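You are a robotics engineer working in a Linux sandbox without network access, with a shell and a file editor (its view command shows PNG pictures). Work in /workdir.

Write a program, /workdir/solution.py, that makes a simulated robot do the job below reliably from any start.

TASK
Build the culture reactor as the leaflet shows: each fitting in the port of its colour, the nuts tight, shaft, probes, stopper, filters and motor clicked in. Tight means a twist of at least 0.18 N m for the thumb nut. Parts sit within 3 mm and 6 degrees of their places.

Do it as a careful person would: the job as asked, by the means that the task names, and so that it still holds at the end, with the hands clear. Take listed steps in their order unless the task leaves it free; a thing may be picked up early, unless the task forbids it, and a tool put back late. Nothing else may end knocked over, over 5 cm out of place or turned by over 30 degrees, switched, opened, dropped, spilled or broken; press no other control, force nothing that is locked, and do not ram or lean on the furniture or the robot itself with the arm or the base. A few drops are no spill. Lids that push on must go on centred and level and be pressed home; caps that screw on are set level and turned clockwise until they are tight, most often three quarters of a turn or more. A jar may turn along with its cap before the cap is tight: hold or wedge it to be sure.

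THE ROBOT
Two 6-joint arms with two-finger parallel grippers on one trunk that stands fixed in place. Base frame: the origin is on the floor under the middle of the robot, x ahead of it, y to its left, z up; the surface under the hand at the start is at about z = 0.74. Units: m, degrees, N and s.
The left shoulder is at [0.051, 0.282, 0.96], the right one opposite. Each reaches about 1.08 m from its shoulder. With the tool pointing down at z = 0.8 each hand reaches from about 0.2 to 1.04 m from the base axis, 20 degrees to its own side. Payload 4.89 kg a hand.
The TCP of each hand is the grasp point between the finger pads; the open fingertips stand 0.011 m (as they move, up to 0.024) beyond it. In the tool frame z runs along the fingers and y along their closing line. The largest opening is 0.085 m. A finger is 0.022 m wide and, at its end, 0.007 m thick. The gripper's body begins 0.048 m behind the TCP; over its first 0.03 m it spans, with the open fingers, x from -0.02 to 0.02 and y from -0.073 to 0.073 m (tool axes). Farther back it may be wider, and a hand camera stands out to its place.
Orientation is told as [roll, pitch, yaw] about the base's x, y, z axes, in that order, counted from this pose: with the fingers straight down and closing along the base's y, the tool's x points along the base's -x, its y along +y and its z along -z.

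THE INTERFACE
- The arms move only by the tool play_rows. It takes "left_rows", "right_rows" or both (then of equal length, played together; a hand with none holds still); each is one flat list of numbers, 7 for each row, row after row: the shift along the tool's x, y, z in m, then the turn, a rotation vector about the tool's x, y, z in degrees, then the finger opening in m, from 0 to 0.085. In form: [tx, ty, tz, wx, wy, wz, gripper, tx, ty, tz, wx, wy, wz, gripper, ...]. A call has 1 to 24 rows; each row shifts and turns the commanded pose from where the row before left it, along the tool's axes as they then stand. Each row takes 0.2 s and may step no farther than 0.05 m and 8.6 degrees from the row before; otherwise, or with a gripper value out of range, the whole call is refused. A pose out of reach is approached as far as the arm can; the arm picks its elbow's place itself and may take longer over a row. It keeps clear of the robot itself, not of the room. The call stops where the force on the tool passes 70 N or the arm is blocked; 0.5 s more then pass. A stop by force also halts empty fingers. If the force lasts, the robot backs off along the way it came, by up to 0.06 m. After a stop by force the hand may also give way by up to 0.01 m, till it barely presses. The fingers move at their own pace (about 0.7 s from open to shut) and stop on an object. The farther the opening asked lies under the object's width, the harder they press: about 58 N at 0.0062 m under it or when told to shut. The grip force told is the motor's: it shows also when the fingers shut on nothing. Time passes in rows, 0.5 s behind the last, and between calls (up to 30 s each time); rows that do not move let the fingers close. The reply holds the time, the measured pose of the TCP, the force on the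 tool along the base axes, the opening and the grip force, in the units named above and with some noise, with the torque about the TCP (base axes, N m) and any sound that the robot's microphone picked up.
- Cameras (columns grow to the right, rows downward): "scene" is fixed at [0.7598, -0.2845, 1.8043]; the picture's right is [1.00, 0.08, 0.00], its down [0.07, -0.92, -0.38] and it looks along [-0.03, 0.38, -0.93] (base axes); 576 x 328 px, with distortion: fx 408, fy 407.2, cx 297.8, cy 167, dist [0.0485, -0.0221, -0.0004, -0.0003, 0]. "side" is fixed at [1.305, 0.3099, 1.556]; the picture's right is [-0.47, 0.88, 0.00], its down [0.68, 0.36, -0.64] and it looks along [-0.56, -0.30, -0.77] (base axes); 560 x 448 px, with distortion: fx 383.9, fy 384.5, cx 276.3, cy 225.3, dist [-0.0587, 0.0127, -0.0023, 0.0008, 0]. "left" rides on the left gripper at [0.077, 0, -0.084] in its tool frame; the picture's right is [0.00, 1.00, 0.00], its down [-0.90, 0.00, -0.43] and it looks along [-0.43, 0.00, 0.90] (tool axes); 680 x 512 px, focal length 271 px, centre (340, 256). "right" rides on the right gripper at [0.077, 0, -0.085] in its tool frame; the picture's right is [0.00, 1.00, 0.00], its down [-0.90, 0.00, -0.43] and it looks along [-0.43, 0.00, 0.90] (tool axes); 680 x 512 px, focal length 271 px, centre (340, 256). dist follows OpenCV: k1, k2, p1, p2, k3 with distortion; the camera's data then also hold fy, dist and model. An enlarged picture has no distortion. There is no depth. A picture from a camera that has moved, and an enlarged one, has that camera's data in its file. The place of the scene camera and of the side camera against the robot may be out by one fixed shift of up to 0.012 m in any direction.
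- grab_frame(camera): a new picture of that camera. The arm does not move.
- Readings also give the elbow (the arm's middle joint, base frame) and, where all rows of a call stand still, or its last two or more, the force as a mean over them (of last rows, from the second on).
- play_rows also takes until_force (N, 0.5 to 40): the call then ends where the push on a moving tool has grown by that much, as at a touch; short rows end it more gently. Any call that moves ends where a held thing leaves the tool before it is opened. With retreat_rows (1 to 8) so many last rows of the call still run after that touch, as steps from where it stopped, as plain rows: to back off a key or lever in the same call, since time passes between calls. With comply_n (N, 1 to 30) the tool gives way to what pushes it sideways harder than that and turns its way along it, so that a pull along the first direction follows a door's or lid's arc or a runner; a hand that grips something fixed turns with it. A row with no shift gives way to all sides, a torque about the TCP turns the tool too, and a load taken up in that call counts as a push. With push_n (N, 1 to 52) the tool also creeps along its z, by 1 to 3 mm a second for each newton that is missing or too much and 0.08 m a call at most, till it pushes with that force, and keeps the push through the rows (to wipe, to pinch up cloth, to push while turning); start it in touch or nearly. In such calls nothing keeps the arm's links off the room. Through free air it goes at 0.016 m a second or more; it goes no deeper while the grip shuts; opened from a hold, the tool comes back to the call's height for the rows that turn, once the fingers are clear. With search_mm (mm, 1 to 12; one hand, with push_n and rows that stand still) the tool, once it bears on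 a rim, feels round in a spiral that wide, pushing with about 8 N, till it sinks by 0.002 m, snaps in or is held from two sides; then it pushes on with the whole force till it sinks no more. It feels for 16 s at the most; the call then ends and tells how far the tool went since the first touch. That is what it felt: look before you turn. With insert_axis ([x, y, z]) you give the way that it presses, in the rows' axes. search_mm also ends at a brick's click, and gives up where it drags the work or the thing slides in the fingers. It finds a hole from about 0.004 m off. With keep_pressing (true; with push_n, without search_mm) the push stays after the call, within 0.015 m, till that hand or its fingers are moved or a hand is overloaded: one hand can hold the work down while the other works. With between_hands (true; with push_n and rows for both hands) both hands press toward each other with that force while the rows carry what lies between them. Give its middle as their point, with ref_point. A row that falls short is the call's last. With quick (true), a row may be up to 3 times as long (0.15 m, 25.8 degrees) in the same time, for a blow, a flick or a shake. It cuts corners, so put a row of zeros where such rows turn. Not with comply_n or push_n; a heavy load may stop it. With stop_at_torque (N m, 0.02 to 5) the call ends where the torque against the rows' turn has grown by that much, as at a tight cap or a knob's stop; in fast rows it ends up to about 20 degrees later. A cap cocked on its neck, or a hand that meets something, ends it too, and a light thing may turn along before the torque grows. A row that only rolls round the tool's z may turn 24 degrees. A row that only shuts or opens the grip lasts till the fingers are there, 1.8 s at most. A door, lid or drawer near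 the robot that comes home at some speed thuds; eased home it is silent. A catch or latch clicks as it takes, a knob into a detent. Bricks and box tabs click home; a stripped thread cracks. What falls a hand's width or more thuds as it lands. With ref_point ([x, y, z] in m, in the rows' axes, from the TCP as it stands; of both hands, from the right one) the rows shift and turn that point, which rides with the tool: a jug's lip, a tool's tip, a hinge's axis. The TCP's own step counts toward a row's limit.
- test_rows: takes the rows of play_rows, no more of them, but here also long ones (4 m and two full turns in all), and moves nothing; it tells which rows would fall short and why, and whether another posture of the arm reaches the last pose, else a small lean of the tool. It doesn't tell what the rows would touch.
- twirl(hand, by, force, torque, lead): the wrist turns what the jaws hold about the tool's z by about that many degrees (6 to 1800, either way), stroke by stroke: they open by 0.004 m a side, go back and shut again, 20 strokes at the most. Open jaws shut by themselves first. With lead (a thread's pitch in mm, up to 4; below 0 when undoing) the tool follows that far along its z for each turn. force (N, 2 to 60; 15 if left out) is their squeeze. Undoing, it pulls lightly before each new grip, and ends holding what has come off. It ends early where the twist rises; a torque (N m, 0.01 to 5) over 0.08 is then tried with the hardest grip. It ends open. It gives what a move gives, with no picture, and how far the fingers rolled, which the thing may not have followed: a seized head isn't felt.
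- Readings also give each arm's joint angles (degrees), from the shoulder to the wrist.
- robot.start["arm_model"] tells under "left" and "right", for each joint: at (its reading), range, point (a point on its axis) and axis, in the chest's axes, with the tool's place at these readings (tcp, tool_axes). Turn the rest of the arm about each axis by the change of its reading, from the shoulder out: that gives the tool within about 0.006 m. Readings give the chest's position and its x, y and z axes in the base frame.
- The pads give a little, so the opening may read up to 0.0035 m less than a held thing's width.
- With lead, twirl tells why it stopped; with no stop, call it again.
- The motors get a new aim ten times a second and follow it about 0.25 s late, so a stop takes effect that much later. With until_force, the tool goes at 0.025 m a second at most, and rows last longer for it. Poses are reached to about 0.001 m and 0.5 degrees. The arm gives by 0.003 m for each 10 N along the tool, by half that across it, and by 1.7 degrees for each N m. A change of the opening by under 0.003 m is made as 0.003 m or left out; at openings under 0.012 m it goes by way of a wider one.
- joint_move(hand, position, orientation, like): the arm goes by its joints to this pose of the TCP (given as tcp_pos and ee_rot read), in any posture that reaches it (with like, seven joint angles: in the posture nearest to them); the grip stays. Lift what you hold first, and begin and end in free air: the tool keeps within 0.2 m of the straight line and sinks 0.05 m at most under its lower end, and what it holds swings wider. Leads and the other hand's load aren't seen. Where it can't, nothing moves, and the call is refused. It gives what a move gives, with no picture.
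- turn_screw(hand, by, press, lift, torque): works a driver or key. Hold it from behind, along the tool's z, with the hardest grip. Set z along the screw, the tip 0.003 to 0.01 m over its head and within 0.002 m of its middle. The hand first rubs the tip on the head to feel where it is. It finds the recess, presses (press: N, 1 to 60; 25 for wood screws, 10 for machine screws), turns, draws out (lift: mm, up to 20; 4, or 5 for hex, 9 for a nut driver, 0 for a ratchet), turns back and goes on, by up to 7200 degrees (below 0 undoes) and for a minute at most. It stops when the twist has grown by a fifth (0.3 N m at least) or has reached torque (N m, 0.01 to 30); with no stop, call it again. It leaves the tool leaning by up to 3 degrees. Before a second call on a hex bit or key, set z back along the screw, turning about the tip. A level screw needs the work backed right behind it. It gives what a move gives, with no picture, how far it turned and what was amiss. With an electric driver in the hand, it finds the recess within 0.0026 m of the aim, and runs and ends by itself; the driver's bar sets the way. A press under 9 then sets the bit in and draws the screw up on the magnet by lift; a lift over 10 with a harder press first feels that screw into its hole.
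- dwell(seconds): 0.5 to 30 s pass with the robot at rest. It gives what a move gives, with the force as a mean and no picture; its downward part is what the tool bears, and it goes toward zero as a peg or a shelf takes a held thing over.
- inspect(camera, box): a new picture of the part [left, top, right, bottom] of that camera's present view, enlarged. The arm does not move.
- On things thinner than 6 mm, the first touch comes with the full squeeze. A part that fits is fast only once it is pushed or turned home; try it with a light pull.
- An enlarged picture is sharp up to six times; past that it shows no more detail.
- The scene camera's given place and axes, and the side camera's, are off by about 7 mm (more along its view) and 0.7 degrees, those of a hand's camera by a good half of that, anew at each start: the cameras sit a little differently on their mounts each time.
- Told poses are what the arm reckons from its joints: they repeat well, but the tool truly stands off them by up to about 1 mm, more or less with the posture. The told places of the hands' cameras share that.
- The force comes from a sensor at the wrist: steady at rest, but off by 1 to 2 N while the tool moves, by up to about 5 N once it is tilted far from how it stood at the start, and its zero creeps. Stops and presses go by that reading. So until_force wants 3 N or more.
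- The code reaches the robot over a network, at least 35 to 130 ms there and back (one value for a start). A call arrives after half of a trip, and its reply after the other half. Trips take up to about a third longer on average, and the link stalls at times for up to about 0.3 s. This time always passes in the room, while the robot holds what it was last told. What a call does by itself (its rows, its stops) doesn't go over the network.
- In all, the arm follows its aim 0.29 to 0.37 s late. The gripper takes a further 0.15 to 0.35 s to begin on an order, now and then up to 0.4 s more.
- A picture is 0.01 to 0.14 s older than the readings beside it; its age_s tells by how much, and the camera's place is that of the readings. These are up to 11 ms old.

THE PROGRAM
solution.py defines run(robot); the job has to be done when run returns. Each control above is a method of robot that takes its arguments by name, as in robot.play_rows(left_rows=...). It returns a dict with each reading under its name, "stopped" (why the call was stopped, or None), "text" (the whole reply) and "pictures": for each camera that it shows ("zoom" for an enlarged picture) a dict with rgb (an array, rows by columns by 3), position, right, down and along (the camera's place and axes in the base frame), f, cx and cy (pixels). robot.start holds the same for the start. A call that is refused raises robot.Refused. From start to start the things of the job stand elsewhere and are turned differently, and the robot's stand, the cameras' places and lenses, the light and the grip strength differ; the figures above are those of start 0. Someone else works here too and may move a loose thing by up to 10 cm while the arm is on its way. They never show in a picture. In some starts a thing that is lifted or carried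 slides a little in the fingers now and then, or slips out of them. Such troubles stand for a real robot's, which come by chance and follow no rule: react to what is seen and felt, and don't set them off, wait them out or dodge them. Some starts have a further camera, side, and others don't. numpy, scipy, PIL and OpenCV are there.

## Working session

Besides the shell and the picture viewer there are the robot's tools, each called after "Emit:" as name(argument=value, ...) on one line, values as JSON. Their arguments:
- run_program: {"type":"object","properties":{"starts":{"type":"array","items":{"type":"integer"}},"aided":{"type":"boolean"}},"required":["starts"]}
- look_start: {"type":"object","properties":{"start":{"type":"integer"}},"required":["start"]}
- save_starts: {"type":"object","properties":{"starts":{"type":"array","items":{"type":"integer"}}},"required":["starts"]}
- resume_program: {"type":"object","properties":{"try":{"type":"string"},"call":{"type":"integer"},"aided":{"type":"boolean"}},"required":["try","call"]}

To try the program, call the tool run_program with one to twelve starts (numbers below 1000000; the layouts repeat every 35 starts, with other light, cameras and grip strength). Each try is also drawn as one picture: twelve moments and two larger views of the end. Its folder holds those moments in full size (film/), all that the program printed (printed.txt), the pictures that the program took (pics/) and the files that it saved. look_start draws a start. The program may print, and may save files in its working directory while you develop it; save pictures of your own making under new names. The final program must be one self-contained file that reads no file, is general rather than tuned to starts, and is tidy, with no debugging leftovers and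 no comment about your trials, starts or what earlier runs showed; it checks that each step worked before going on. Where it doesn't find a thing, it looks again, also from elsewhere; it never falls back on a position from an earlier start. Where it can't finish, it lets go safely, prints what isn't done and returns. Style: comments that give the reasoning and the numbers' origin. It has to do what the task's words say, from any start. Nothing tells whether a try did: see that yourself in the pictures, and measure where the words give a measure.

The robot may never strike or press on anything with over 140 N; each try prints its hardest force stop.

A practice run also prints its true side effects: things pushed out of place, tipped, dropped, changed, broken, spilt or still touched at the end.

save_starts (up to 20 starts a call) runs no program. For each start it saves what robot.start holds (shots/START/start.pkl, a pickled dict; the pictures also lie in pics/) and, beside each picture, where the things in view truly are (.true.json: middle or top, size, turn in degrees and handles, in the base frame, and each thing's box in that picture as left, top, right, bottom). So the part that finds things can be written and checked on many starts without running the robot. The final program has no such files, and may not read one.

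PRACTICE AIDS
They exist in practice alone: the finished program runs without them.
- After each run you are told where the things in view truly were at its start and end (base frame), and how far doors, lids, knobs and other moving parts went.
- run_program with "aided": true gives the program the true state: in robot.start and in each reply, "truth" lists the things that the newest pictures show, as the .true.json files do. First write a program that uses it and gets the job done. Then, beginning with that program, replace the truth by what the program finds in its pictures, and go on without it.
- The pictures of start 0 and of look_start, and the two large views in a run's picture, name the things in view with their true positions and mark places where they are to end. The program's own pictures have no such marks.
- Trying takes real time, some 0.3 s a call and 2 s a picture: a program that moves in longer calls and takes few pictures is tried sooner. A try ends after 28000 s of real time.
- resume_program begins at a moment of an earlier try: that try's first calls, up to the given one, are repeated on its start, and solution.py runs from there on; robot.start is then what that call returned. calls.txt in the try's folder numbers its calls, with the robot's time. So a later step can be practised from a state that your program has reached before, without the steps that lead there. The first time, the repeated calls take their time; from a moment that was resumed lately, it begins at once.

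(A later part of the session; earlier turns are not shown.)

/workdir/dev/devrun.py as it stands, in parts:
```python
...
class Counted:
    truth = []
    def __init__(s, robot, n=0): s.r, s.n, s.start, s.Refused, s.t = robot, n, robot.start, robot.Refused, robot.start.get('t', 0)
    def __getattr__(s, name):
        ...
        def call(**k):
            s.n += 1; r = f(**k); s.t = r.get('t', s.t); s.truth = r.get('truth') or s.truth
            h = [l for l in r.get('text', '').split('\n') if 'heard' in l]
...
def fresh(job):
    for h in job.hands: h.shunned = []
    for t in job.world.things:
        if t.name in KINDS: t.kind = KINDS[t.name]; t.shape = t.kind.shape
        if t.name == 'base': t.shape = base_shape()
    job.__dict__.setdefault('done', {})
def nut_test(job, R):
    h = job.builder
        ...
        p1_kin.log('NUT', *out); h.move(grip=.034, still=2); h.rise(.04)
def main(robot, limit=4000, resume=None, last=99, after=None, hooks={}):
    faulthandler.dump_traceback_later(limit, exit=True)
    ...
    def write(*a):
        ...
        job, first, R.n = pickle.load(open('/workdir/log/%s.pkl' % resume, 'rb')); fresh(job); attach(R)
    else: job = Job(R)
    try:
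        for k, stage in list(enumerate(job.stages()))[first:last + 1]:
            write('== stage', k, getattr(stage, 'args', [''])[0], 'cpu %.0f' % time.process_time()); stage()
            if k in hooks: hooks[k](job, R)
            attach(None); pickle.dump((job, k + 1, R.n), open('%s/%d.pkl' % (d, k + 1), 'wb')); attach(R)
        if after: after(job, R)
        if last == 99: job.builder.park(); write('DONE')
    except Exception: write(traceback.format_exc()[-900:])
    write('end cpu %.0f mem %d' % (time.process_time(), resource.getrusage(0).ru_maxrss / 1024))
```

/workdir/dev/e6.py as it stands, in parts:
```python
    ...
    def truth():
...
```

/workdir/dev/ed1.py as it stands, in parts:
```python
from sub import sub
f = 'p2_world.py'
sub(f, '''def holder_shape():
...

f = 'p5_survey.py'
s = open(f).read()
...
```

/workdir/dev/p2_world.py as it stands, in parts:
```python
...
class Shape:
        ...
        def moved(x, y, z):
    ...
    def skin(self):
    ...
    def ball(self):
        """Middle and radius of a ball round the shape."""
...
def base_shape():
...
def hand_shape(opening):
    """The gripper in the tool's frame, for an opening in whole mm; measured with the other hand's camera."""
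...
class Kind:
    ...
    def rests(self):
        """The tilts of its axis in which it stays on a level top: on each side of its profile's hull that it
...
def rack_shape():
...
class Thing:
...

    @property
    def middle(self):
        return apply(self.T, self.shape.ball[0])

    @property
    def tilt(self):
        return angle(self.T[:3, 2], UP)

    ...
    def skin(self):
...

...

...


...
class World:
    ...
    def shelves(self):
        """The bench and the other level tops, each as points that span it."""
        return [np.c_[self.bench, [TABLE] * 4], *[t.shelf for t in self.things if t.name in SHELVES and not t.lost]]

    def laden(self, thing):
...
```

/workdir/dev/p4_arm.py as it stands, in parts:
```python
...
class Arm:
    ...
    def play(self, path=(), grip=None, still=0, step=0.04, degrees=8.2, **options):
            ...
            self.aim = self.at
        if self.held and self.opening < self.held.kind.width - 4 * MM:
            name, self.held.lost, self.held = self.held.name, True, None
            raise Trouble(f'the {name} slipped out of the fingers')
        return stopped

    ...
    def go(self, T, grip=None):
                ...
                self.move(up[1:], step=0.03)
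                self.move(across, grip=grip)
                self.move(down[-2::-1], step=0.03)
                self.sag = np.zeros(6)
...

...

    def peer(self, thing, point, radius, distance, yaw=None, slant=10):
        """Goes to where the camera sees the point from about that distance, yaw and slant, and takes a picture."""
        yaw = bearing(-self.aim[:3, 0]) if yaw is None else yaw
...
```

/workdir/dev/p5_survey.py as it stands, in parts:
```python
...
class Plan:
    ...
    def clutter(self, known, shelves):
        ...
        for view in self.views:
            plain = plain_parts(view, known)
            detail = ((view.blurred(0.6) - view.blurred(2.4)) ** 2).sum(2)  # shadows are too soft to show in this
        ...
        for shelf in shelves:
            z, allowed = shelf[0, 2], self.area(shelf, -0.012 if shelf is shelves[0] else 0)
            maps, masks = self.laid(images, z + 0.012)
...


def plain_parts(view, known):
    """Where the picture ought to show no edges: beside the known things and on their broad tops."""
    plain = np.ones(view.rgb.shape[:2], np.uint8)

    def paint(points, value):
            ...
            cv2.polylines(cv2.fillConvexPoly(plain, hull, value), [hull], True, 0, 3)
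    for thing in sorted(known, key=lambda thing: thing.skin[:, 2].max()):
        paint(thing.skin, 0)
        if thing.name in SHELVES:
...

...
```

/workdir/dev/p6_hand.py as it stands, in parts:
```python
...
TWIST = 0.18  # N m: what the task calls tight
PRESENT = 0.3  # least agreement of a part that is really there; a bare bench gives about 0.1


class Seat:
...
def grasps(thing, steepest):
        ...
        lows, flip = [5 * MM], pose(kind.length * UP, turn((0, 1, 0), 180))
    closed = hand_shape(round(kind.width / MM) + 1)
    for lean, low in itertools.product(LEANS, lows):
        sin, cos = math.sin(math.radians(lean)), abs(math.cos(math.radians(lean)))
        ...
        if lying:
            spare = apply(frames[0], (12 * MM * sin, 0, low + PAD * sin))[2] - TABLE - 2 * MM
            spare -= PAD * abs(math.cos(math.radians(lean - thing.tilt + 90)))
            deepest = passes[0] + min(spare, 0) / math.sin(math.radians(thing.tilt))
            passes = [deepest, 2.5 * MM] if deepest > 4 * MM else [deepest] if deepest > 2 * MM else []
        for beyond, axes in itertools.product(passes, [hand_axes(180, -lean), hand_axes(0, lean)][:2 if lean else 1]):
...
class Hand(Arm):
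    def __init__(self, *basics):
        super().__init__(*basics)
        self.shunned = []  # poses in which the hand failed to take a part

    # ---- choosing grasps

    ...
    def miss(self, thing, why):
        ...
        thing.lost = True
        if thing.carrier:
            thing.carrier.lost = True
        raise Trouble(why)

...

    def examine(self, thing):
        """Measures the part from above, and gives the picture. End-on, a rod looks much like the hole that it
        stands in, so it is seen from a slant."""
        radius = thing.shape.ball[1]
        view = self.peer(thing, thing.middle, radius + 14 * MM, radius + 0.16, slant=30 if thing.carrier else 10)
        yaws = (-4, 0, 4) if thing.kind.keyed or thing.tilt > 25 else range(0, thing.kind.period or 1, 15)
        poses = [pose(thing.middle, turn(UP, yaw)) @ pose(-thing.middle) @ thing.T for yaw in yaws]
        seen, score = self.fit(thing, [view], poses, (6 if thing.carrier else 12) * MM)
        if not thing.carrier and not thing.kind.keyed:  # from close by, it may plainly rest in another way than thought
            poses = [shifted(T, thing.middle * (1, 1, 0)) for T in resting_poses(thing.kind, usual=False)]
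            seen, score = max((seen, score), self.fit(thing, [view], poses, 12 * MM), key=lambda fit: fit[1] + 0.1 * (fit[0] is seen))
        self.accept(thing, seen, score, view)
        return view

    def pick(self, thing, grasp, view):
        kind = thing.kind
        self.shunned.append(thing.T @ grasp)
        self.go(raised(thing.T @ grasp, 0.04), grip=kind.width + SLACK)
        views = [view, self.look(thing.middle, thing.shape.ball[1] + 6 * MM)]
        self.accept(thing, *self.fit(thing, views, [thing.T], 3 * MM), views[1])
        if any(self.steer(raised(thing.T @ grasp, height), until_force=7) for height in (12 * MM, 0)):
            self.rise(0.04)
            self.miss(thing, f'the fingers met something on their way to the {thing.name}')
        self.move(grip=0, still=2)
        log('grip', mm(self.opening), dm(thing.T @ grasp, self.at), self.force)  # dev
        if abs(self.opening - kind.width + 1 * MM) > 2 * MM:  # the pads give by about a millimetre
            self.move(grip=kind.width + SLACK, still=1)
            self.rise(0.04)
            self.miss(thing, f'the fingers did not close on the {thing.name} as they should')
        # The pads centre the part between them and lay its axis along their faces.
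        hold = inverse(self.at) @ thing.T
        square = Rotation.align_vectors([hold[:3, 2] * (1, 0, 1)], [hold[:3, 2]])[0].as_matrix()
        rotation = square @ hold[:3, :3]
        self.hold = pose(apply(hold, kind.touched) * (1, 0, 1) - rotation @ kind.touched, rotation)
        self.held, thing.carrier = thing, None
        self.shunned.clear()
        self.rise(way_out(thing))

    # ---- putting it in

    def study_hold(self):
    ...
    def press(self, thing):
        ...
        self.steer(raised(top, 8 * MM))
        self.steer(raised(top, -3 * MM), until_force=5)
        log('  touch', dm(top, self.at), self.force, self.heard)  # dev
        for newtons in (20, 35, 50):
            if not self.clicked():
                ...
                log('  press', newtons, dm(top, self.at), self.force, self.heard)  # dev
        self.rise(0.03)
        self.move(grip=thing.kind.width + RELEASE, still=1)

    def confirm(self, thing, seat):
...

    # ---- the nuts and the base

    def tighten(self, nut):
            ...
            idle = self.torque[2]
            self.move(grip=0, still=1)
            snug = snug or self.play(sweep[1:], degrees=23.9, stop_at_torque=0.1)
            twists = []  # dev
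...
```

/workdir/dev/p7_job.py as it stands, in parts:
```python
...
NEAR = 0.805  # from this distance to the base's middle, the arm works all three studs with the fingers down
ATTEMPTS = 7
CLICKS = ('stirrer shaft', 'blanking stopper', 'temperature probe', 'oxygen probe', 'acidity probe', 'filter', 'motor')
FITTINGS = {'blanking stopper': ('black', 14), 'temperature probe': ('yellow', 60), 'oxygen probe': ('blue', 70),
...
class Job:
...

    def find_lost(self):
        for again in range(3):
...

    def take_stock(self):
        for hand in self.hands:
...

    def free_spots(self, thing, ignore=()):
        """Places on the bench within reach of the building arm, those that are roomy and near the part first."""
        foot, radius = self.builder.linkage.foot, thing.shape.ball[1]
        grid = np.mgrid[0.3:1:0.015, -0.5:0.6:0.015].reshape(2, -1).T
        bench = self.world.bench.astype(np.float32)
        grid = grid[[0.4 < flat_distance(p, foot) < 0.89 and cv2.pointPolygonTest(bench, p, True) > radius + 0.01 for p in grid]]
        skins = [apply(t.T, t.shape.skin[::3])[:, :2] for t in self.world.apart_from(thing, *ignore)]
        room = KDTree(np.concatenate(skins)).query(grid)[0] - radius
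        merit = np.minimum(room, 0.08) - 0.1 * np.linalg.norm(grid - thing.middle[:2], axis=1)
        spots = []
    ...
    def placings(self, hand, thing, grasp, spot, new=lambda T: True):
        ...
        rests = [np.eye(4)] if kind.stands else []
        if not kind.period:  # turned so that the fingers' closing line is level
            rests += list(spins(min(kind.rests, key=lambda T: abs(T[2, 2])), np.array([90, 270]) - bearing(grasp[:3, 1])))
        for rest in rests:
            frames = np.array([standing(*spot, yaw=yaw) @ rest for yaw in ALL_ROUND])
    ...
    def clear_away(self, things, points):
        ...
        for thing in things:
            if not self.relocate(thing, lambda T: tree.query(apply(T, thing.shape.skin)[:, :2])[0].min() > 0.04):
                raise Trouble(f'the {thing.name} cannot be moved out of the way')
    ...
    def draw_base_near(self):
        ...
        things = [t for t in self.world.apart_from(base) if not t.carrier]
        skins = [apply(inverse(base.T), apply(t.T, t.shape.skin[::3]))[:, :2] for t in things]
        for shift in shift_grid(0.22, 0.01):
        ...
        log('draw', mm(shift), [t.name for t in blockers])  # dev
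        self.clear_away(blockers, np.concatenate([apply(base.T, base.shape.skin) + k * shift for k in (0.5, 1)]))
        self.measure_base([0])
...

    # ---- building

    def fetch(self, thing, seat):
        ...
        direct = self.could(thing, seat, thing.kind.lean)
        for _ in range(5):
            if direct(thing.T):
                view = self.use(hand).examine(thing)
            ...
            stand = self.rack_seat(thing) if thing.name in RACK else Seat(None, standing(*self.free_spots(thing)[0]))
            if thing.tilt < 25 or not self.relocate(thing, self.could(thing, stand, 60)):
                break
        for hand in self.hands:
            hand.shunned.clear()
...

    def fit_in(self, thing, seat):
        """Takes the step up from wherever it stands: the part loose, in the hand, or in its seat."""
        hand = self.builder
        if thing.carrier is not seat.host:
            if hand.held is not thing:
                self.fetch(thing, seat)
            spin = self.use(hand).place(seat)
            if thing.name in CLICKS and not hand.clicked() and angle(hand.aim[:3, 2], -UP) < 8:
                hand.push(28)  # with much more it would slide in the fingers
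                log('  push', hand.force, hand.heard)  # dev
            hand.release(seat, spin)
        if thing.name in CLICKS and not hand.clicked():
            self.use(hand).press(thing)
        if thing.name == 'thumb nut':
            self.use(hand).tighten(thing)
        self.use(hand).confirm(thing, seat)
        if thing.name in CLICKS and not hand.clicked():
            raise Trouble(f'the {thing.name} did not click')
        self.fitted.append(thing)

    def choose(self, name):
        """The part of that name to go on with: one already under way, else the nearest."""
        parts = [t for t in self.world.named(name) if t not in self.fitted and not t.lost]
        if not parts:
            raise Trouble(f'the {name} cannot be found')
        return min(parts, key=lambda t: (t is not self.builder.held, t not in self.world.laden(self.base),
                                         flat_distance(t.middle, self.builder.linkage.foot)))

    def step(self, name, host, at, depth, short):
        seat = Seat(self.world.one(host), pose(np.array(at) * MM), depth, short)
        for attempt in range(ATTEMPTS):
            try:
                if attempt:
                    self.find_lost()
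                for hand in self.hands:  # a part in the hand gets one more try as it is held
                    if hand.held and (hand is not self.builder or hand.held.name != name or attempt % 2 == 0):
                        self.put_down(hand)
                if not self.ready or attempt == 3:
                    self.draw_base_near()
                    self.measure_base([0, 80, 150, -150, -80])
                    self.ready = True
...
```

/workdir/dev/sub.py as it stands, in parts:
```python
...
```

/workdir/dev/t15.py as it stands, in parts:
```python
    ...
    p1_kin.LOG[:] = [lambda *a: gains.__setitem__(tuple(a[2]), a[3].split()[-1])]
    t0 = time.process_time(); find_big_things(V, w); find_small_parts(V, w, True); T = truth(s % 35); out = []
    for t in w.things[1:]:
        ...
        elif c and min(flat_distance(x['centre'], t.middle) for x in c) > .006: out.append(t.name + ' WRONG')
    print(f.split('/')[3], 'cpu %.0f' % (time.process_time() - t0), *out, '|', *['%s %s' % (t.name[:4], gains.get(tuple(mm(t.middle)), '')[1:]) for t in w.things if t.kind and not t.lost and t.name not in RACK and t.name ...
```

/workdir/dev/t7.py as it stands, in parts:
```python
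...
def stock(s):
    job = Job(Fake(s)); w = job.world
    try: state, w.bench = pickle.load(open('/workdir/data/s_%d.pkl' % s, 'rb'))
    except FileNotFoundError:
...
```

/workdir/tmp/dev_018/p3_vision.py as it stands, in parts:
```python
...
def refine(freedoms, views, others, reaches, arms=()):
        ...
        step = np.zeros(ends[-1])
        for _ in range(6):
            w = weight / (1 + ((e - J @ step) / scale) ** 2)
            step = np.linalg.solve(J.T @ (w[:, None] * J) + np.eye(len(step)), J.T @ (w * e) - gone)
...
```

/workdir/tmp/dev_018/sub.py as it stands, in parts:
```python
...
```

View /workdir/tmp/a.png

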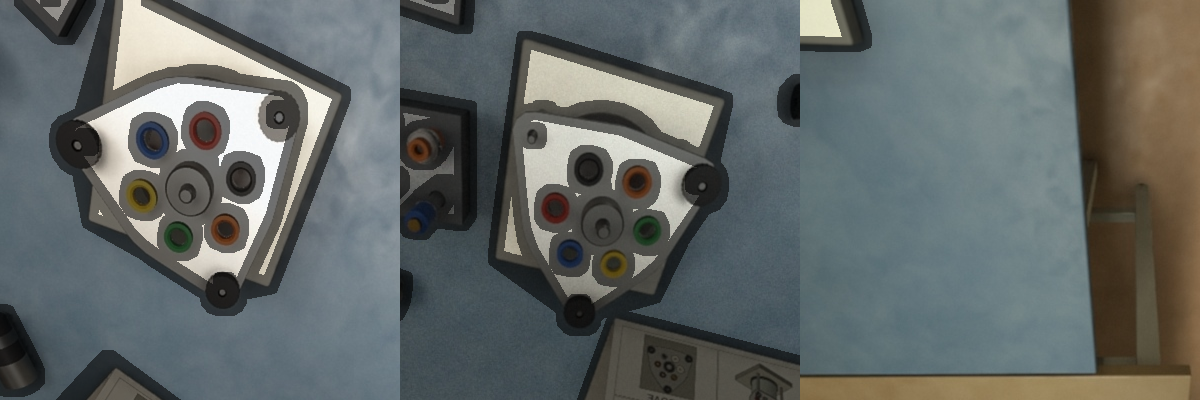

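```bash
cd /workdir/dev; cat > ed.py <<'E'
from sub import sub
f = 'p5_survey.py'
sub(f, "plain = plain_parts(view, known)", "plain = plain_parts(view, shelves[0], known)")
sub(f, "self.area(shelf, -0.012 if shelf is shelves[0] else 0)", "self.area(shelf)")
sub(f, '''def plain_parts(view, known):
    """Where the picture ought to show no edges: beside the known things and on their broad tops."""
    plain = np.ones(view.rgb.shape[:2], np.uint8)
''', '''def plain_parts(view, bench, known):
    """Where the picture ought to show no edges: on the bench beside the known things, and on their broad tops."""
    plain = np.zeros(view.rgb.shape[:2], np.uint8)
''')
sub(f, '''    for thing in sorted(known, key=lambda thing: thing.skin[:, 2].max()):
''', '''    paint(bench, 1)
    for thing in sorted(known, key=lambda thing: (thing.shelf if thing.name in SHELVES else thing.skin)[:, 2].max()):
''')
f = 'p2_world.py'
sub(f, '''        return [np.c_[self.bench, [TABLE] * 4], *[t.shelf for t in self.things if t.name in SHELVES and not t.lost]]
''', '''        border = np.linspace(self.bench, np.roll(self.bench, 1, 0), 25).reshape(-1, 2)
        return [np.c_[border, [TABLE] * len(border)], *[t.shelf for t in self.things if t.name in SHELVES and not t.lost]]

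    def inside_bench(self, points):
        """How far each point is from the bench's edge; below 0 beyond it."""
        sides = ConvexHull(self.bench).equations
        return -(np.asarray(points)[..., :2] @ sides[:, :2].T + sides[:, 2]).max(-1)
''')
sub(f, '''    @property
    def shelf(self):''', '''    @property
    def foot(self):
        """The point under its middle on the level that it lies on."""
        return np.r_[self.middle[:2], max(self.skin[:, 2].min(), TABLE)]

    @property
    def shelf(self):''')

f = 'p4_arm.py'
sub(f, '''        if self.held and self.opening < self.held.kind.width - 4 * MM:
            name, self.held.lost, self.held = self.held.name, True, None
            raise Trouble(f'the {name} slipped out of the fingers')
''', '''        if self.held and (self.opening < self.held.kind.width - 4 * MM or 'left the tool' in (stopped or '')):
            thing, self.held = self.held, None
            thing.T, thing.lost = standing(*thing.middle[:2]), True
            raise Trouble(f'the {thing.name} slipped out of the fingers')
''')
sub(f, '''                self.move(across, grip=grip)
''', '''                self.move(across, grip=grip, step=0.025 if self.held else 0.04)  # what slips is not flung far
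''')
sub(f, '''    def peer(self, thing, point, radius, distance, yaw=None, slant=10):
''', '''    def peer(self, thing, point, radius, distance, yaw=None, slant=10):
''')

f = 'p6_hand.py'
sub(f, '''PRESENT = 0.3  # least agreement of a part that is really there; a bare bench gives about 0.1
''', '''PRESENT = 0.3  # least agreement of a part that is really there; a bare bench gives about 0.1
CLEAR = 0.45  # below this, a part that is there may still lie otherwise than thought
''')
sub(f, '''            spare = apply(frames[0], (12 * MM * sin, 0, low + PAD * sin))[2] - TABLE - 2 * MM
''', '''            spare = apply(frames[0], (12 * MM * sin, 0, low + PAD * sin))[2] - floor
''')
sub(f, '''    closed = hand_shape(round(kind.width / MM) + 1)
''', '''    closed, floor = hand_shape(round(kind.width / MM) + 1), thing.foot[2] + 2 * MM
    floor += 1.5 * MM * (floor > TABLE + 6 * MM)  # other tops are less well known than the bench
''')
sub(f, "passes = [deepest, 2.5 * MM] if deepest > 4 * MM else [deepest] if deepest > 2 * MM else []",
       "passes = [deepest, 4 * MM] if deepest > 5.5 * MM else [deepest] if deepest > 2 * MM else []")
s = open(f).read()
a, b = s.index('    def examine(self'), s.index('    def pick(self')
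s = s[:a] + '''    def examine(self, thing):
        """Measures the part from above, and gives the picture. End-on, a rod looks much like the hole that it
        stands in, so it is seen from a slant."""
        radius, kind = thing.shape.ball[1], thing.kind
        view = self.peer(thing, thing.middle, radius + 14 * MM, radius + 0.16, slant=30 if thing.carrier else 10)
        yaws = (-4, 0, 4) if kind.keyed or thing.tilt > 5 else range(0, kind.period or 1, 15)
        poses = [pose(thing.middle, turn(UP, yaw)) @ pose(-thing.middle) @ thing.T for yaw in yaws]
        seen, score = self.fit(thing, [view], poses, (6 if thing.carrier else 12) * MM)
        if not thing.carrier and not kind.keyed:  # from close by, it may plainly rest in another way than thought
            other, better = self.fit(thing, [view], poses_on(thing.foot, kind, kind.rests), 12 * MM)
            log('  rests %.2f %.2f' % (score, better), 'differ %.0f' % angle(other.T[:3, 2], seen.T[:3, 2]))  # dev
            if better > score + 0.04:
                seen, score = other, better
            if PRESENT / 2 < score < CLEAR and self.scrutinise([thing], thing.foot):
                return view
        self.accept(thing, seen, score, view)
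        return view

    def scrutinise(self, things, place):
        """Looks at the place from three sides for any of the parts, resting or else leaning in any way on what
        is there. Tells whether it found one."""
        others, yaw = self.world.apart_from(*things), bearing(place - self.linkage.foot)
        reach = max(22 * MM, *[thing.kind.length / 2 + 8 * MM for thing in things])
        radius = reach + max(thing.shape.ball[1] for thing in things)
        views = [self.peer(things[0], place + 0.015 * UP, radius, 0.15 + radius, yaw + aside, 25) for aside in (0, 110, -110)]
        levels = [shelf[0, 2] for shelf in self.world.shelves() if abs(shelf[0, 2] - place[2]) < 0.05
                  and cv2.pointPolygonTest(cv2.convexHull(shelf[:, :2].astype(np.float32)), place[:2], True) > -reach]
        best = 0, None, None
        for leaning in (False, True):
            for thing, z in itertools.product({t.name: t for t in things}.values(), levels):
                tilts = range(8, 180, 8 if thing.shape.ball[1] > 0.03 else 16) if leaning else thing.kind.rests
                seen = fit_part(thing.name, poses_on((*place[:2], z), thing.kind, tilts), views, others, reach, leaning)
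                refine({seen: freedom(1 * MM, 1 * MM * leaning, 3, 3 * leaning)}, views, others, FINE)
                # Each picture may be out by a millimetre, as the camera's place on its mount is.
                scores, lengths = zip(*[agreement(seen, [view], others, shift_grid(MM, MM / 3)) for view in views])
                score = np.max(scores, 1) @ lengths / max(sum(lengths), 5 * seen.shape.ball[1])
                log('  scrutiny', thing.name, leaning, mm(seen.middle), 'tilt %.0f agree %.2f' % (seen.tilt, score), mm(lengths))  # dev
                best = max(best, (score - 0.03 * leaning, thing, seen), key=lambda trial: trial[0])
            if best[0] > CLEAR + 0.1:
                break
        score, thing, seen = best
        log('scrutinised', mm(place), '%.2f' % score, *[(seen, view) for view in views if seen])  # dev
        if score > CLEAR - 0.05:
            thing.T, thing.carrier, thing.lost = seen.T, None, False
        return score > CLEAR - 0.05

''' + s[b:]
s = s.replace("    # ---- the nuts and the base\n", "    # ---- the nuts, and things that have to be slid\n")
s += '''
    def shove(self, thing, shift):
        """Pushes a part that cannot be gripped where it lies: with a finger's flat back, or with both fingers
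        a little apart, so that it stays before them. Tells whether there was a way to."""
        way, opening = unit(shift), min(thing.kind.width / 3, 9 * MM)
        ahead = thing.skin - thing.middle
        behind = -(ahead @ way)[np.abs(np.cross(ahead, way)[:, 2]) < 14 * MM].min()
        slants = sorted(itertools.product((0, 20, -20, 40, -40), (0, 20, -20, 35, -35)), key=lambda slant: math.hypot(*slant))
        for (lean, roll), back in itertools.product(slants, (0.018, 0.032)):
            drop = PAD * math.sin(math.radians(abs(lean))) + (7.5 * MM + opening / 2) * math.sin(math.radians(abs(roll)))
            tip = thing.foot - (behind + back) * way + (drop + 4 * MM) * UP
            axes = [hand_axes(bearing(way) + yaw, lean, roll) for yaw in (0, 180, 90, 270)]
            starts = np.array([pose(tip - tip_length(opening) * R[:, 2], R) for R in axes])
            starts = starts[self.linkage.joints(starts)[1]]
            for start in starts[self.room(starts, opening) > TIGHT] if len(starts) else ():
                path = line(start, shifted(start, shift + (back - PAD) * way))
                if (self.linkage.reaches(path) and self.room(path, opening, [thing]).min() > TIGHT
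                        and self.open_above(start, opening) and self.open_above(path[-1], opening, [thing])):
                    self.go(raised(start, 0.04), grip=opening)
                    if not self.steer(start, until_force=7):
                        self.play(path, step=0.005, until_force=7)
                    log('shoved', thing.name, mm(shift), lean, roll, dm(start, self.at)[0])  # dev
                    thing.T = shifted(thing.T, max((self.at - start)[:3, 3] @ way - back + PAD, 0) * way)
                    self.play([shifted(self.aim, -4 * MM * way)])
                    self.rise(0.04)
                    return True
        return False
'''
open(f, 'w').write(s)

f = 'p7_job.py'
s = open(f).read()
a, b = s.index('    def find_lost(self'), s.index('    def take_stock(self')
s = s[:a] + '''    def nearest_hand(self, point):
        """The building hand, whose camera is known best, unless the point is far from it."""
        return self.use(min(self.hands, key=lambda hand: flat_distance(point, hand.linkage.foot) - 0.1 * (hand is self.builder)))

    def find_lost(self):
        world = self.world
        for again in range(3):
            if not any(thing.lost for thing in world.things):
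                break
            self.ready &= not self.base.lost
            for thing in self.on_bench():  # as a last resort: one part may have been taken for another
                thing.lost |= again == 2
            views = self.survey()
            find_big_things(views, world)
            if self.builder:  # the reactor hides much from afar
                for yaw in (0, 90, 180, 270):
                    with contextlib.suppress(Trouble):
                        views.append(self.use(self.builder).peer(self.base, self.base.middle, 0.17, 0.38, yaw, 25))
            found = find_small_parts(views, world, self.on_bench())
            log('survey', [(t.name[:5], mm(t.middle[:2])) for t in world.things[1:] if t.name in BIG], 'LOST' * any(t.lost for t in world.things), [t.name for t in world.things if t.lost], views)  # dev
            for thing in found if self.builder else ():  # what has fallen may lie in any way
                with contextlib.suppress(Trouble):
                    self.nearest_hand(thing.middle).examine(thing)
            places = Plan(views).clutter([t for t in world.things[1:] if not t.lost], world.shelves())
            log('clutter', mm(places[:8]))  # dev
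            for _ in range(4):
                lost = [thing for thing in world.things if thing.lost and thing.name not in BIG]
                if lost and places:
                    with contextlib.suppress(Trouble):
                        self.nearest_hand(places[0]).scrutinise(lost, places[0])
                    places = [place for place in places if np.linalg.norm((place - places[0]) * (1, 1, 0.3)) > 0.02]

''' + s[b:]
open(f, 'w').write(s)
sub(f, '''        foot, radius = self.builder.linkage.foot, thing.shape.ball[1]
        grid = np.mgrid[0.3:1:0.015, -0.5:0.6:0.015].reshape(2, -1).T
        bench = self.world.bench.astype(np.float32)
        grid = grid[[0.4 < flat_distance(p, foot) < 0.89 and cv2.pointPolygonTest(bench, p, True) > radius + 0.01 for p in grid]]
        skins = [apply(t.T, t.shape.skin[::3])[:, :2] for t in self.world.apart_from(thing, *ignore)]
        room = KDTree(np.concatenate(skins)).query(grid)[0] - radius
''', '''        grid = np.mgrid[0.3:1:0.015, -0.5:0.6:0.015].reshape(2, -1).T
        grid = grid[[0.4 < flat_distance(point, self.builder.linkage.foot) < 0.89 for point in grid]]
        room = self.space(grid, [thing, *ignore]) - thing.shape.ball[1]
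''')
sub(f, '''    def free_spots(self''', '''    def space(self, points, ignore):
        """How far each place on the bench is from the nearest thing or from the edge."""
        skins = np.concatenate([thing.skin[::3, :2] for thing in self.world.apart_from(*ignore)])
        return np.minimum(KDTree(skins).query(points[:, :2])[0], self.world.inside_bench(points) - 0.005)

    def free_spots(self''')
sub(f, '''        if not kind.period:  # turned so that the fingers' closing line is level
            rests += list(spins(min(kind.rests, key=lambda T: abs(T[2, 2])), np.array([90, 270]) - bearing(grasp[:3, 1])))
''', '''        if not kind.period or thing.tilt > 155:  # turned so that the fingers' closing line is level
            rests += list(spins(poses_on((0, 0, 0), kind, kind.rests[:1])[0], np.array([90, 270]) - bearing(grasp[:3, 1])))
''')
sub(f, "tree.query(apply(T, thing.shape.skin)[:, :2])", "tree.query(thing.moved(T).skin[:, :2])")
sub(f, "apply(inverse(base.T), apply(t.T, t.shape.skin[::3]))", "apply(inverse(base.T), t.skin[::3])")
sub(f, "np.concatenate([apply(base.T, base.shape.skin) + k * shift for k in (0.5, 1)])", "np.concatenate([base.skin + k * shift for k in (0.5, 1)])")
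sub(f, '''    # ---- building
''', '''    def push_clear(self, thing):
        """Pushes a part that lies awkwardly toward where there is more room and an arm is nearer."""
        shifts = np.array([length * heading(way) for way in range(0, 360, 15) for length in (0.03, 0.06, 0.09, 0.13, 0.17)])
        ends = thing.middle + shifts
        far = np.min([np.linalg.norm((ends - hand.linkage.foot)[:, :2], axis=1) for hand in self.hands], 0)
        merit = np.minimum(self.space(ends, [thing]), 0.08) - 0.15 * np.linalg.norm(shifts, axis=1) - np.maximum(far - 0.87, 0) / 2
        hindered = min(self.world.room(thing.shape, raised(thing.T[None], 3 * MM), [thing])[0], 0) - 2 * MM
        for k in np.argsort(-merit)[:60]:
            way = raised(line(thing.T, shifted(thing.T, shifts[k])), 3 * MM)
            if self.world.inside_bench(ends[k]) > 0.05 and self.world.room(thing.shape, way, [thing]).min() > hindered:
                for hand in self.hands:
                    if hand.shove(thing, shifts[k], self.use):
                        return hand.examine(thing)
        return None

    # ---- building
''')
E
./py ed.py; grep -n "^import" p1_kin.py
```

```text
1:import functools
2:import itertools
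3:import math
5:import cv2
6:import numpy as np
```

```bash
cd /workdir/dev; cat > ed.py <<'E'
from sub import sub
sub('p1_kin.py', "import functools\n", "import contextlib\nimport functools\n")
f = 'p6_hand.py'
sub(f, '''        if thing.carrier:
            thing.carrier.lost = True
''', '''        if thing.carrier and not thing.carrier.kind and thing.carrier.name != 'base':
            thing.carrier.lost = True
''')
sub(f, "        self.held, thing.carrier = thing, None\n", "        self.held, self.heard, thing.carrier = thing, '', None\n")
sub(f, '''        self.steer(raised(top, -3 * MM), until_force=5)
        log('  touch', dm(top, self.at), self.force, self.heard)  # dev
''', '''        if not self.steer(raised(top, -5 * MM), until_force=5):
            self.rise(0.04)
            self.miss(thing, f'the top of the {thing.name} was not felt')
        log('  touch', dm(top, self.at), self.force, self.heard)  # dev
''')
sub(f, '''            self.move(grip=0, still=1)
            snug = snug''', '''            self.close_on(nut)
            snug = snug''')
sub(f, '''        self.move(grip=0, still=2)
        log('grip', mm(self.opening), dm(thing.T @ grasp, self.at), self.force)  # dev
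        if abs(self.opening - kind.width + 1 * MM) > 2 * MM:  # the pads give by about a millimetre
            self.move(grip=kind.width + SLACK, still=1)
            self.rise(0.04)
            self.miss(thing, f'the fingers did not close on the {thing.name} as they should')
''', '''        self.close_on(thing)
        log('grip', mm(self.opening), dm(thing.T @ grasp, self.at), self.force)  # dev
''')
sub(f, '''    def pick(self, thing, grasp, view):
''', '''    def close_on(self, thing):
        self.move(grip=0, still=2)
        if abs(self.opening - thing.kind.width + 1 * MM) > 2 * MM:  # the pads give by about a millimetre
            log('  opening', mm(self.opening))  # dev
            self.move(grip=thing.kind.width + SLACK, still=1)
            self.rise(0.04)
            self.miss(thing, f'the fingers did not close on the {thing.name} as they should')

    def pick(self, thing, grasp, view):
''')
f = 'p7_job.py'
sub(f, '''                    if hand.shove(thing, shifts[k], self.use):
                        return hand.examine(thing)
        return None
''', '''                    if self.use(hand).shove(thing, shifts[k]):
                        hand.examine(thing)
                        return True
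        return False
''')
sub(f, '''            if thing.tilt < 25 or not self.relocate(thing, self.could(thing, stand, 60)):
                break
''', '''            if thing.tilt >= 25 and self.relocate(thing, self.could(thing, stand, 60)):
                continue
            if thing.kind.keyed or thing.carrier or not self.push_clear(thing):
                break
''')
sub(f, "        for _ in range(5):\n            if direct", "        for _ in range(6):\n            if direct")
s = open(f).read()
a = s.index('    def fit_in(self')
s = s[:a] + '''    def fit_in(self, thing, seat):
        """Takes the step up from wherever it stands: the part loose, in the hand, or in its seat."""
        hand = self.builder
        if thing.carrier is seat.host:
            thing.T = seat.T
        else:
            if hand.held is not thing:
                self.fetch(thing, seat)
            spin = self.use(hand).place(seat)
            if thing.name in CLICKS and not hand.clicked() and angle(hand.aim[:3, 2], -UP) < 8:
                hand.push(28)  # with much more it would slide in the fingers
                log('  push', hand.force, hand.heard)  # dev
            hand.release(seat, spin)
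        if thing.name in CLICKS and not hand.clicked():
            self.use(hand).press(thing)
        if thing.name == 'thumb nut':
            self.use(hand).tighten(thing)
        self.use(hand).confirm(thing, seat)
        # What has twice borne more than any push fit takes, and sits right, is home even if no click was heard.
        if thing.name in CLICKS and not hand.clicked() and hand.pressed.count(thing) < 2:
            raise Trouble(f'the {thing.name} did not click')
        self.fitted.append(thing)

    def choose(self, name):
        """The part of that name to go on with: one already under way, else the nearest."""
        parts = [t for t in self.world.named(name) if t not in self.fitted and not t.lost]
        if not parts:
            raise Trouble(f'the {name} cannot be found')
        return min(parts, key=lambda t: (t is not self.builder.held, t not in self.world.laden(self.base),
                                         flat_distance(t.middle, self.builder.linkage.foot)))

    def step(self, name, host, at, depth, short):
        seat, surveys = Seat(self.world.one(host), pose(np.array(at) * MM), depth, short), self.surveys
        self.builder.heard = ''
        for attempt in range(ATTEMPTS):
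            if self.surveys >= surveys + SEARCHES:
                break
            try:
                for thing in self.world.named(name):  # what slipped right over its seat may have dropped in
                    if thing.lost and flat_distance(thing.T[:3, 3], seat.mouth) < 0.015 and not thing.kind.keyed:
                        thing.T, thing.carrier = seat.T, seat.host
                self.find_lost()
                for hand in self.hands:  # a part in the hand gets one more try as it is held
                    if hand.held and (hand is not self.builder or hand.held.name != name or attempt % 2 == 0):
                        self.put_down(hand)
                if not self.ready or attempt == 3:
                    self.draw_base_near()
                    self.measure_base([0, 80, 150, -150, -80])
                    self.ready = True
                return self.fit_in(self.choose(name), seat)
            except Exception as trouble:  # whatever it was, a new look and another attempt beat stopping half way
                print(f'{name}, attempt {attempt + 1}: {trouble}')
                log('TROUBLE', trouble, *[__import__('traceback').format_exc()[-600:]] * (not isinstance(trouble, Trouble)))  # dev
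        raise Trouble(f'the {name} could not be fitted')

    def stand_back(self):
        """Leaves the hands empty and clear of the bench."""
        for hand in self.hands:
            for _ in range(3):
                with contextlib.suppress(Trouble):
                    if hand.held:
                        self.put_down(hand)
                    hand.park()

    def stages(self):  # dev
        return [self.take_stock, *[functools.partial(self.step, *step) for step in STEPS]]  # dev


def run(robot):
    job = Job(robot)
    try:
        job.take_stock()
        for step in STEPS:
            job.step(*step)
        print('The reactor is built.')
    except Trouble as trouble:
        print(f'Stopped: {trouble}. Not fitted:', ', '.join(step[0] for step in STEPS[len(job.fitted):]))
    job.stand_back()
'''
open(f, 'w').write(s)
sub(f, "ATTEMPTS = 7\n", "ATTEMPTS, SEARCHES = 8, 9  # how many tries and how many surveys of the bench one step may take\n")
f = 'p6_hand.py'
sub(f, "        self.shunned = []  # poses in which the hand failed to take a part\n", "        self.shunned = []  # poses in which the hand failed to take a part\n        self.pressed = []  # the parts that it has pressed on\n")
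sub(f, "        self.rise(0.03)\n        self.move(grip=thing.kind.width + RELEASE, still=1)\n", "        self.pressed.append(thing)\n        self.rise(0.03)\n        self.move(grip=thing.kind.width + RELEASE, still=1)\n")
sub('devrun.py', "    for h in job.hands: h.shunned = []\n", "    for h in job.hands: h.shunned = []; h.pressed = []\n")
sub('devrun.py', "        if t.name == 'base': t.shape = base_shape()\n", "        if t.name == 'base': t.shape = base_shape()\n        if t.name == 'rack': t.shape = rack_shape()\n")
sub('devrun.py', "job.builder.park(); write('DONE')", "job.stand_back(); write('DONE')")
E
./py ed.py
cat > build.py <<'E'
"""concatenates the modules into solution.py"""
import re, sys
HEAD = open('/workdir/dev/head.txt').read()
parts = []
for name in 'p1_kin p2_world p3_vision p4_arm p5_survey p6_hand p7_job'.split():
    lines = [l for l in open('/workdir/dev/%s.py' % name).read().split('\n') if not l.endswith('# dev') and not re.match(r'from p\d_', l)]
    parts.append('\n'.join(lines).strip('\n'))
text = HEAD + '\n\n\n'.join(parts) + '\n'
text = re.sub(r'\n{4,}', '\n\n\n', text)
assert not re.search(r'\blog\(\'|\bmm\(|\bdm\(', text)
compile(text, 'solution.py', 'exec')
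open(sys.argv[1] if sys.argv[1:] else '/workdir/solution.py', 'w').write(text); print(text.count('\n'), 'lines, longest', max(map(len, text.split('\n'))))
E
cat > head.txt <<'E'
"""Builds the culture reactor in the order of its leaflet.

The program keeps a model of everything on the bench. It finds the things by fitting their outlines to pictures of
the hand cameras, and plans each grasp and move against the model. One arm builds; the other only hands over what
lies out of reach. Each part is measured before it is gripped, again in the fingers and once more in its seat, and
whatever has been moved or has slipped is looked for anew.
"""
E
./py build.py /workdir/tmp/sol.py; sed -i 's/find_small_parts(V, w, True)/find_small_parts(V, w, [])/' t15.py t7.py
cat > t19.py <<'E'
"""first surveys -> data/s_<layout>.pkl, then dry runs"""
from t7 import *
import glob, p7_job
def first(f):
    L = pickle.load(open(f, 'rb')); L = L[0] if isinstance(L, tuple) else L; arms = {k: FA(k) for k in ('left', 'right')}
    return [mkview(l, arms[l['side']]) for l in L]
for f in sys.argv[1:]:
    s = int(f.split('start')[1].split('/')[0]) % 35; V = first(f); w = World(); t0 = time.process_time()
    find_big_things(V, w); find_small_parts(V, w, []); T = truth(s); out = []
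    for t in w.things[1:]:
        c = [x for x in T if x['name'].endswith(t.name)]
        if t.lost: out.append(t.name + ' LOST')
        elif c and min(flat_distance(x['centre'], t.middle) for x in c) > (.02 if t.name == 'head plate' else .006): out.append(t.name + ' WRONG')
    left = Plan(V).clutter([t for t in w.things[1:] if not t.lost], w.shelves())
    pickle.dump(([(t.name, t.T, t.lost, t.carrier and w.things.index(t.carrier)) for t in w.things], w.bench), open('/workdir/data/s_%d.pkl' % s, 'wb'))
    print(s, 'cpu %.0f' % (time.process_time() - t0), *out, 'left', len(left), flush=True)
E
cd /workdir/dev; L=$(ls ../log/022*/sv1.pkl ../log/019*/sv1.pkl ../log/020*/sv1.pkl ../log/018_start{0,3,9,22,26}/sv1.pkl); A=$(echo "$L" | awk 'NR%2'); B=$(echo "$L" | awk 'NR%2==0')
(timeout 1500 ./py t19.py $A > ../tmp/a.txt 2>&1 &) ; (timeout 1500 ./py t19.py $B > ../tmp/b.txt 2>&1 &); sleep 100; cat ../tmp/a.txt ../tmp/b.txt
```

```text
2139 lines, longest 134
0 cpu 36 left 0
26 cpu 33 left 0
22 cpu 36 left 0
3 cpu 31 left 0
```

```bash
cd /workdir/dev; cat > ed.py <<'E'
from sub import sub
f = 'devrun.py'
sub(f, "            s.n += 1; r = f(**k);", "            s.n += 1; r = s.dropped(f, k) if name == 'play_rows' and s.p else None; r = r or f(**k);")
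sub(f, "    truth = []\n", '''    truth = []; p = 0
    def dropped(s, f, k):
        """dev only: lets a carried part fall, to test the recovery"""
        h = next(h for h in s.job.hands if h.side + '_rows' in k); key = h.side + '_rows'
        if not h.held: s.left = None; return
        if s.left is None: s.left = s.rng.uniform(.08, .4) if s.rng.random() < s.p and h.held not in s.fell else 9
        if 'until_force' in k or 'push_n' in k: return
        rows = np.reshape(k[key], (-1, 7)).copy()
        for i, r in enumerate(rows):
            s.left -= np.linalg.norm(r[:3])
            if s.left < 0:
                rows = rows[:i + 3]; rows[i:, 6] = min(h.held.kind.width + .012, .085); s.fell.append(h.held); s.left = None
                f(**{key: rows.ravel().tolist()}); s.n += 1; r = dict(f(**{key: [0, 0, 0, 0, 0, 0, 0] * 3})); r['stopped'] = 'INDUCED: the held thing left the tool'
                return r
''')
sub(f, "hooks={}):", "hooks={}, drops=0, seed=0):")
sub(f, "    else: job = Job(R)\n", "    else: job = Job(R)\n    import random; R.job, R.p, R.rng, R.fell, R.left = job, drops, random.Random(tag + str(seed)), [], None\n")
sub(f, "'cpu %.0f' % time.process_time()); stage()\n", ''''cpu %.0f' % time.process_time())
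            try: stage()
            except Trouble as e:
                write('FAILED', e)
                if not drops or k < 6: raise
                for h in job.hands:
                    if h.held: job.put_down(h)
                for t in job.world.things:
                    if t.lost: t.lost, t.carrier, t.T = False, job.world.things[0], np.eye(4); job.fitted.append(t)
''')
E
./py ed.py; sleep 330; cat ../tmp/a.txt ../tmp/b.txt | tr '\n' ';'
```

```text
0 cpu 36 left 0;26 cpu 33 left 0;9 cpu 35 left 0;2 cpu 35 left 1;5 cpu 32 left 0;8 cpu 29 left 0;14 cpu 28 left 0;19 cpu 32 left 0;10 cpu 34 left 0;16 cpu 35 left 0;21 cpu 46 left 5;24 cpu 37 left 0;22 cpu 36 left 0;3 cpu 31 left 0;11 cpu 42 left 4;22 cpu 42 left 5;7 cpu 33 left 3;12 cpu 30 left 0;17 cpu 47 left 6;20 cpu 41 left 5;15 cpu 33 left 0;18 cpu 36 left 1;23 cpu 58 steel impeller LOST spacer sleeve WRONG plastic impeller WRONG thumb nut WRONG thumb nut WRONG drive coupling WRONG blanking stopper WRONG left 30;
```

```bash
cd /workdir/dev; sleep 45; tail -n 2 ../tmp/a.txt ../tmp/b.txt; cat > t20.py <<'E'
from t16 import *
s = int(sys.argv[2]); L, _ = pickle.load(open('/workdir/log/%s/sv1.pkl' % sys.argv[1], 'rb')); arms = {k: FA(k) for k in ('left', 'right')}; V = [mkview(l, arms[l['side']]) for l in L]
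w = World(); find_big_things(V, w); p = Plan(V); print([fixtxt(a) for a in arms.values()])
im = p.mean([v.rgb.astype(np.float32) for v in V], TABLE + .01)[:, :, ::-1].astype(np.uint8).copy(); im = cv2.resize(im, None, fx=2, fy=2)
for t in w.things[1:]:
    if t.name in BIG: cv2.polylines(im, [cv2.convexHull((2 * p.cell(t.skin)).astype(np.int32))], True, (255, 0, 255), 1)
cv2.polylines(im, [(2 * p.cell(w.bench)).astype(np.int32)], True, (0, 255, 255), 1)
cv2.imwrite('/workdir/tmp/a.png', im[::-1])
E
./py t20.py 022_start23 23
```

```text
==> ../tmp/a.txt <==
24 cpu 37 left 0
6 cpu 33 left 0

==> ../tmp/b.txt <==
23 cpu 58 steel impeller LOST spacer sleeve WRONG plastic impeller WRONG thumb nut WRONG thumb nut WRONG drive coupling WRONG blanking stopper WRONG left 30
25 cpu 32 left 0
['[6.5 3.6 2.6] mm [ 0.41 -0.2  -0.17] deg', '[-4.1  3.8  2.5] mm [0.26 0.52 0.19] deg']
```

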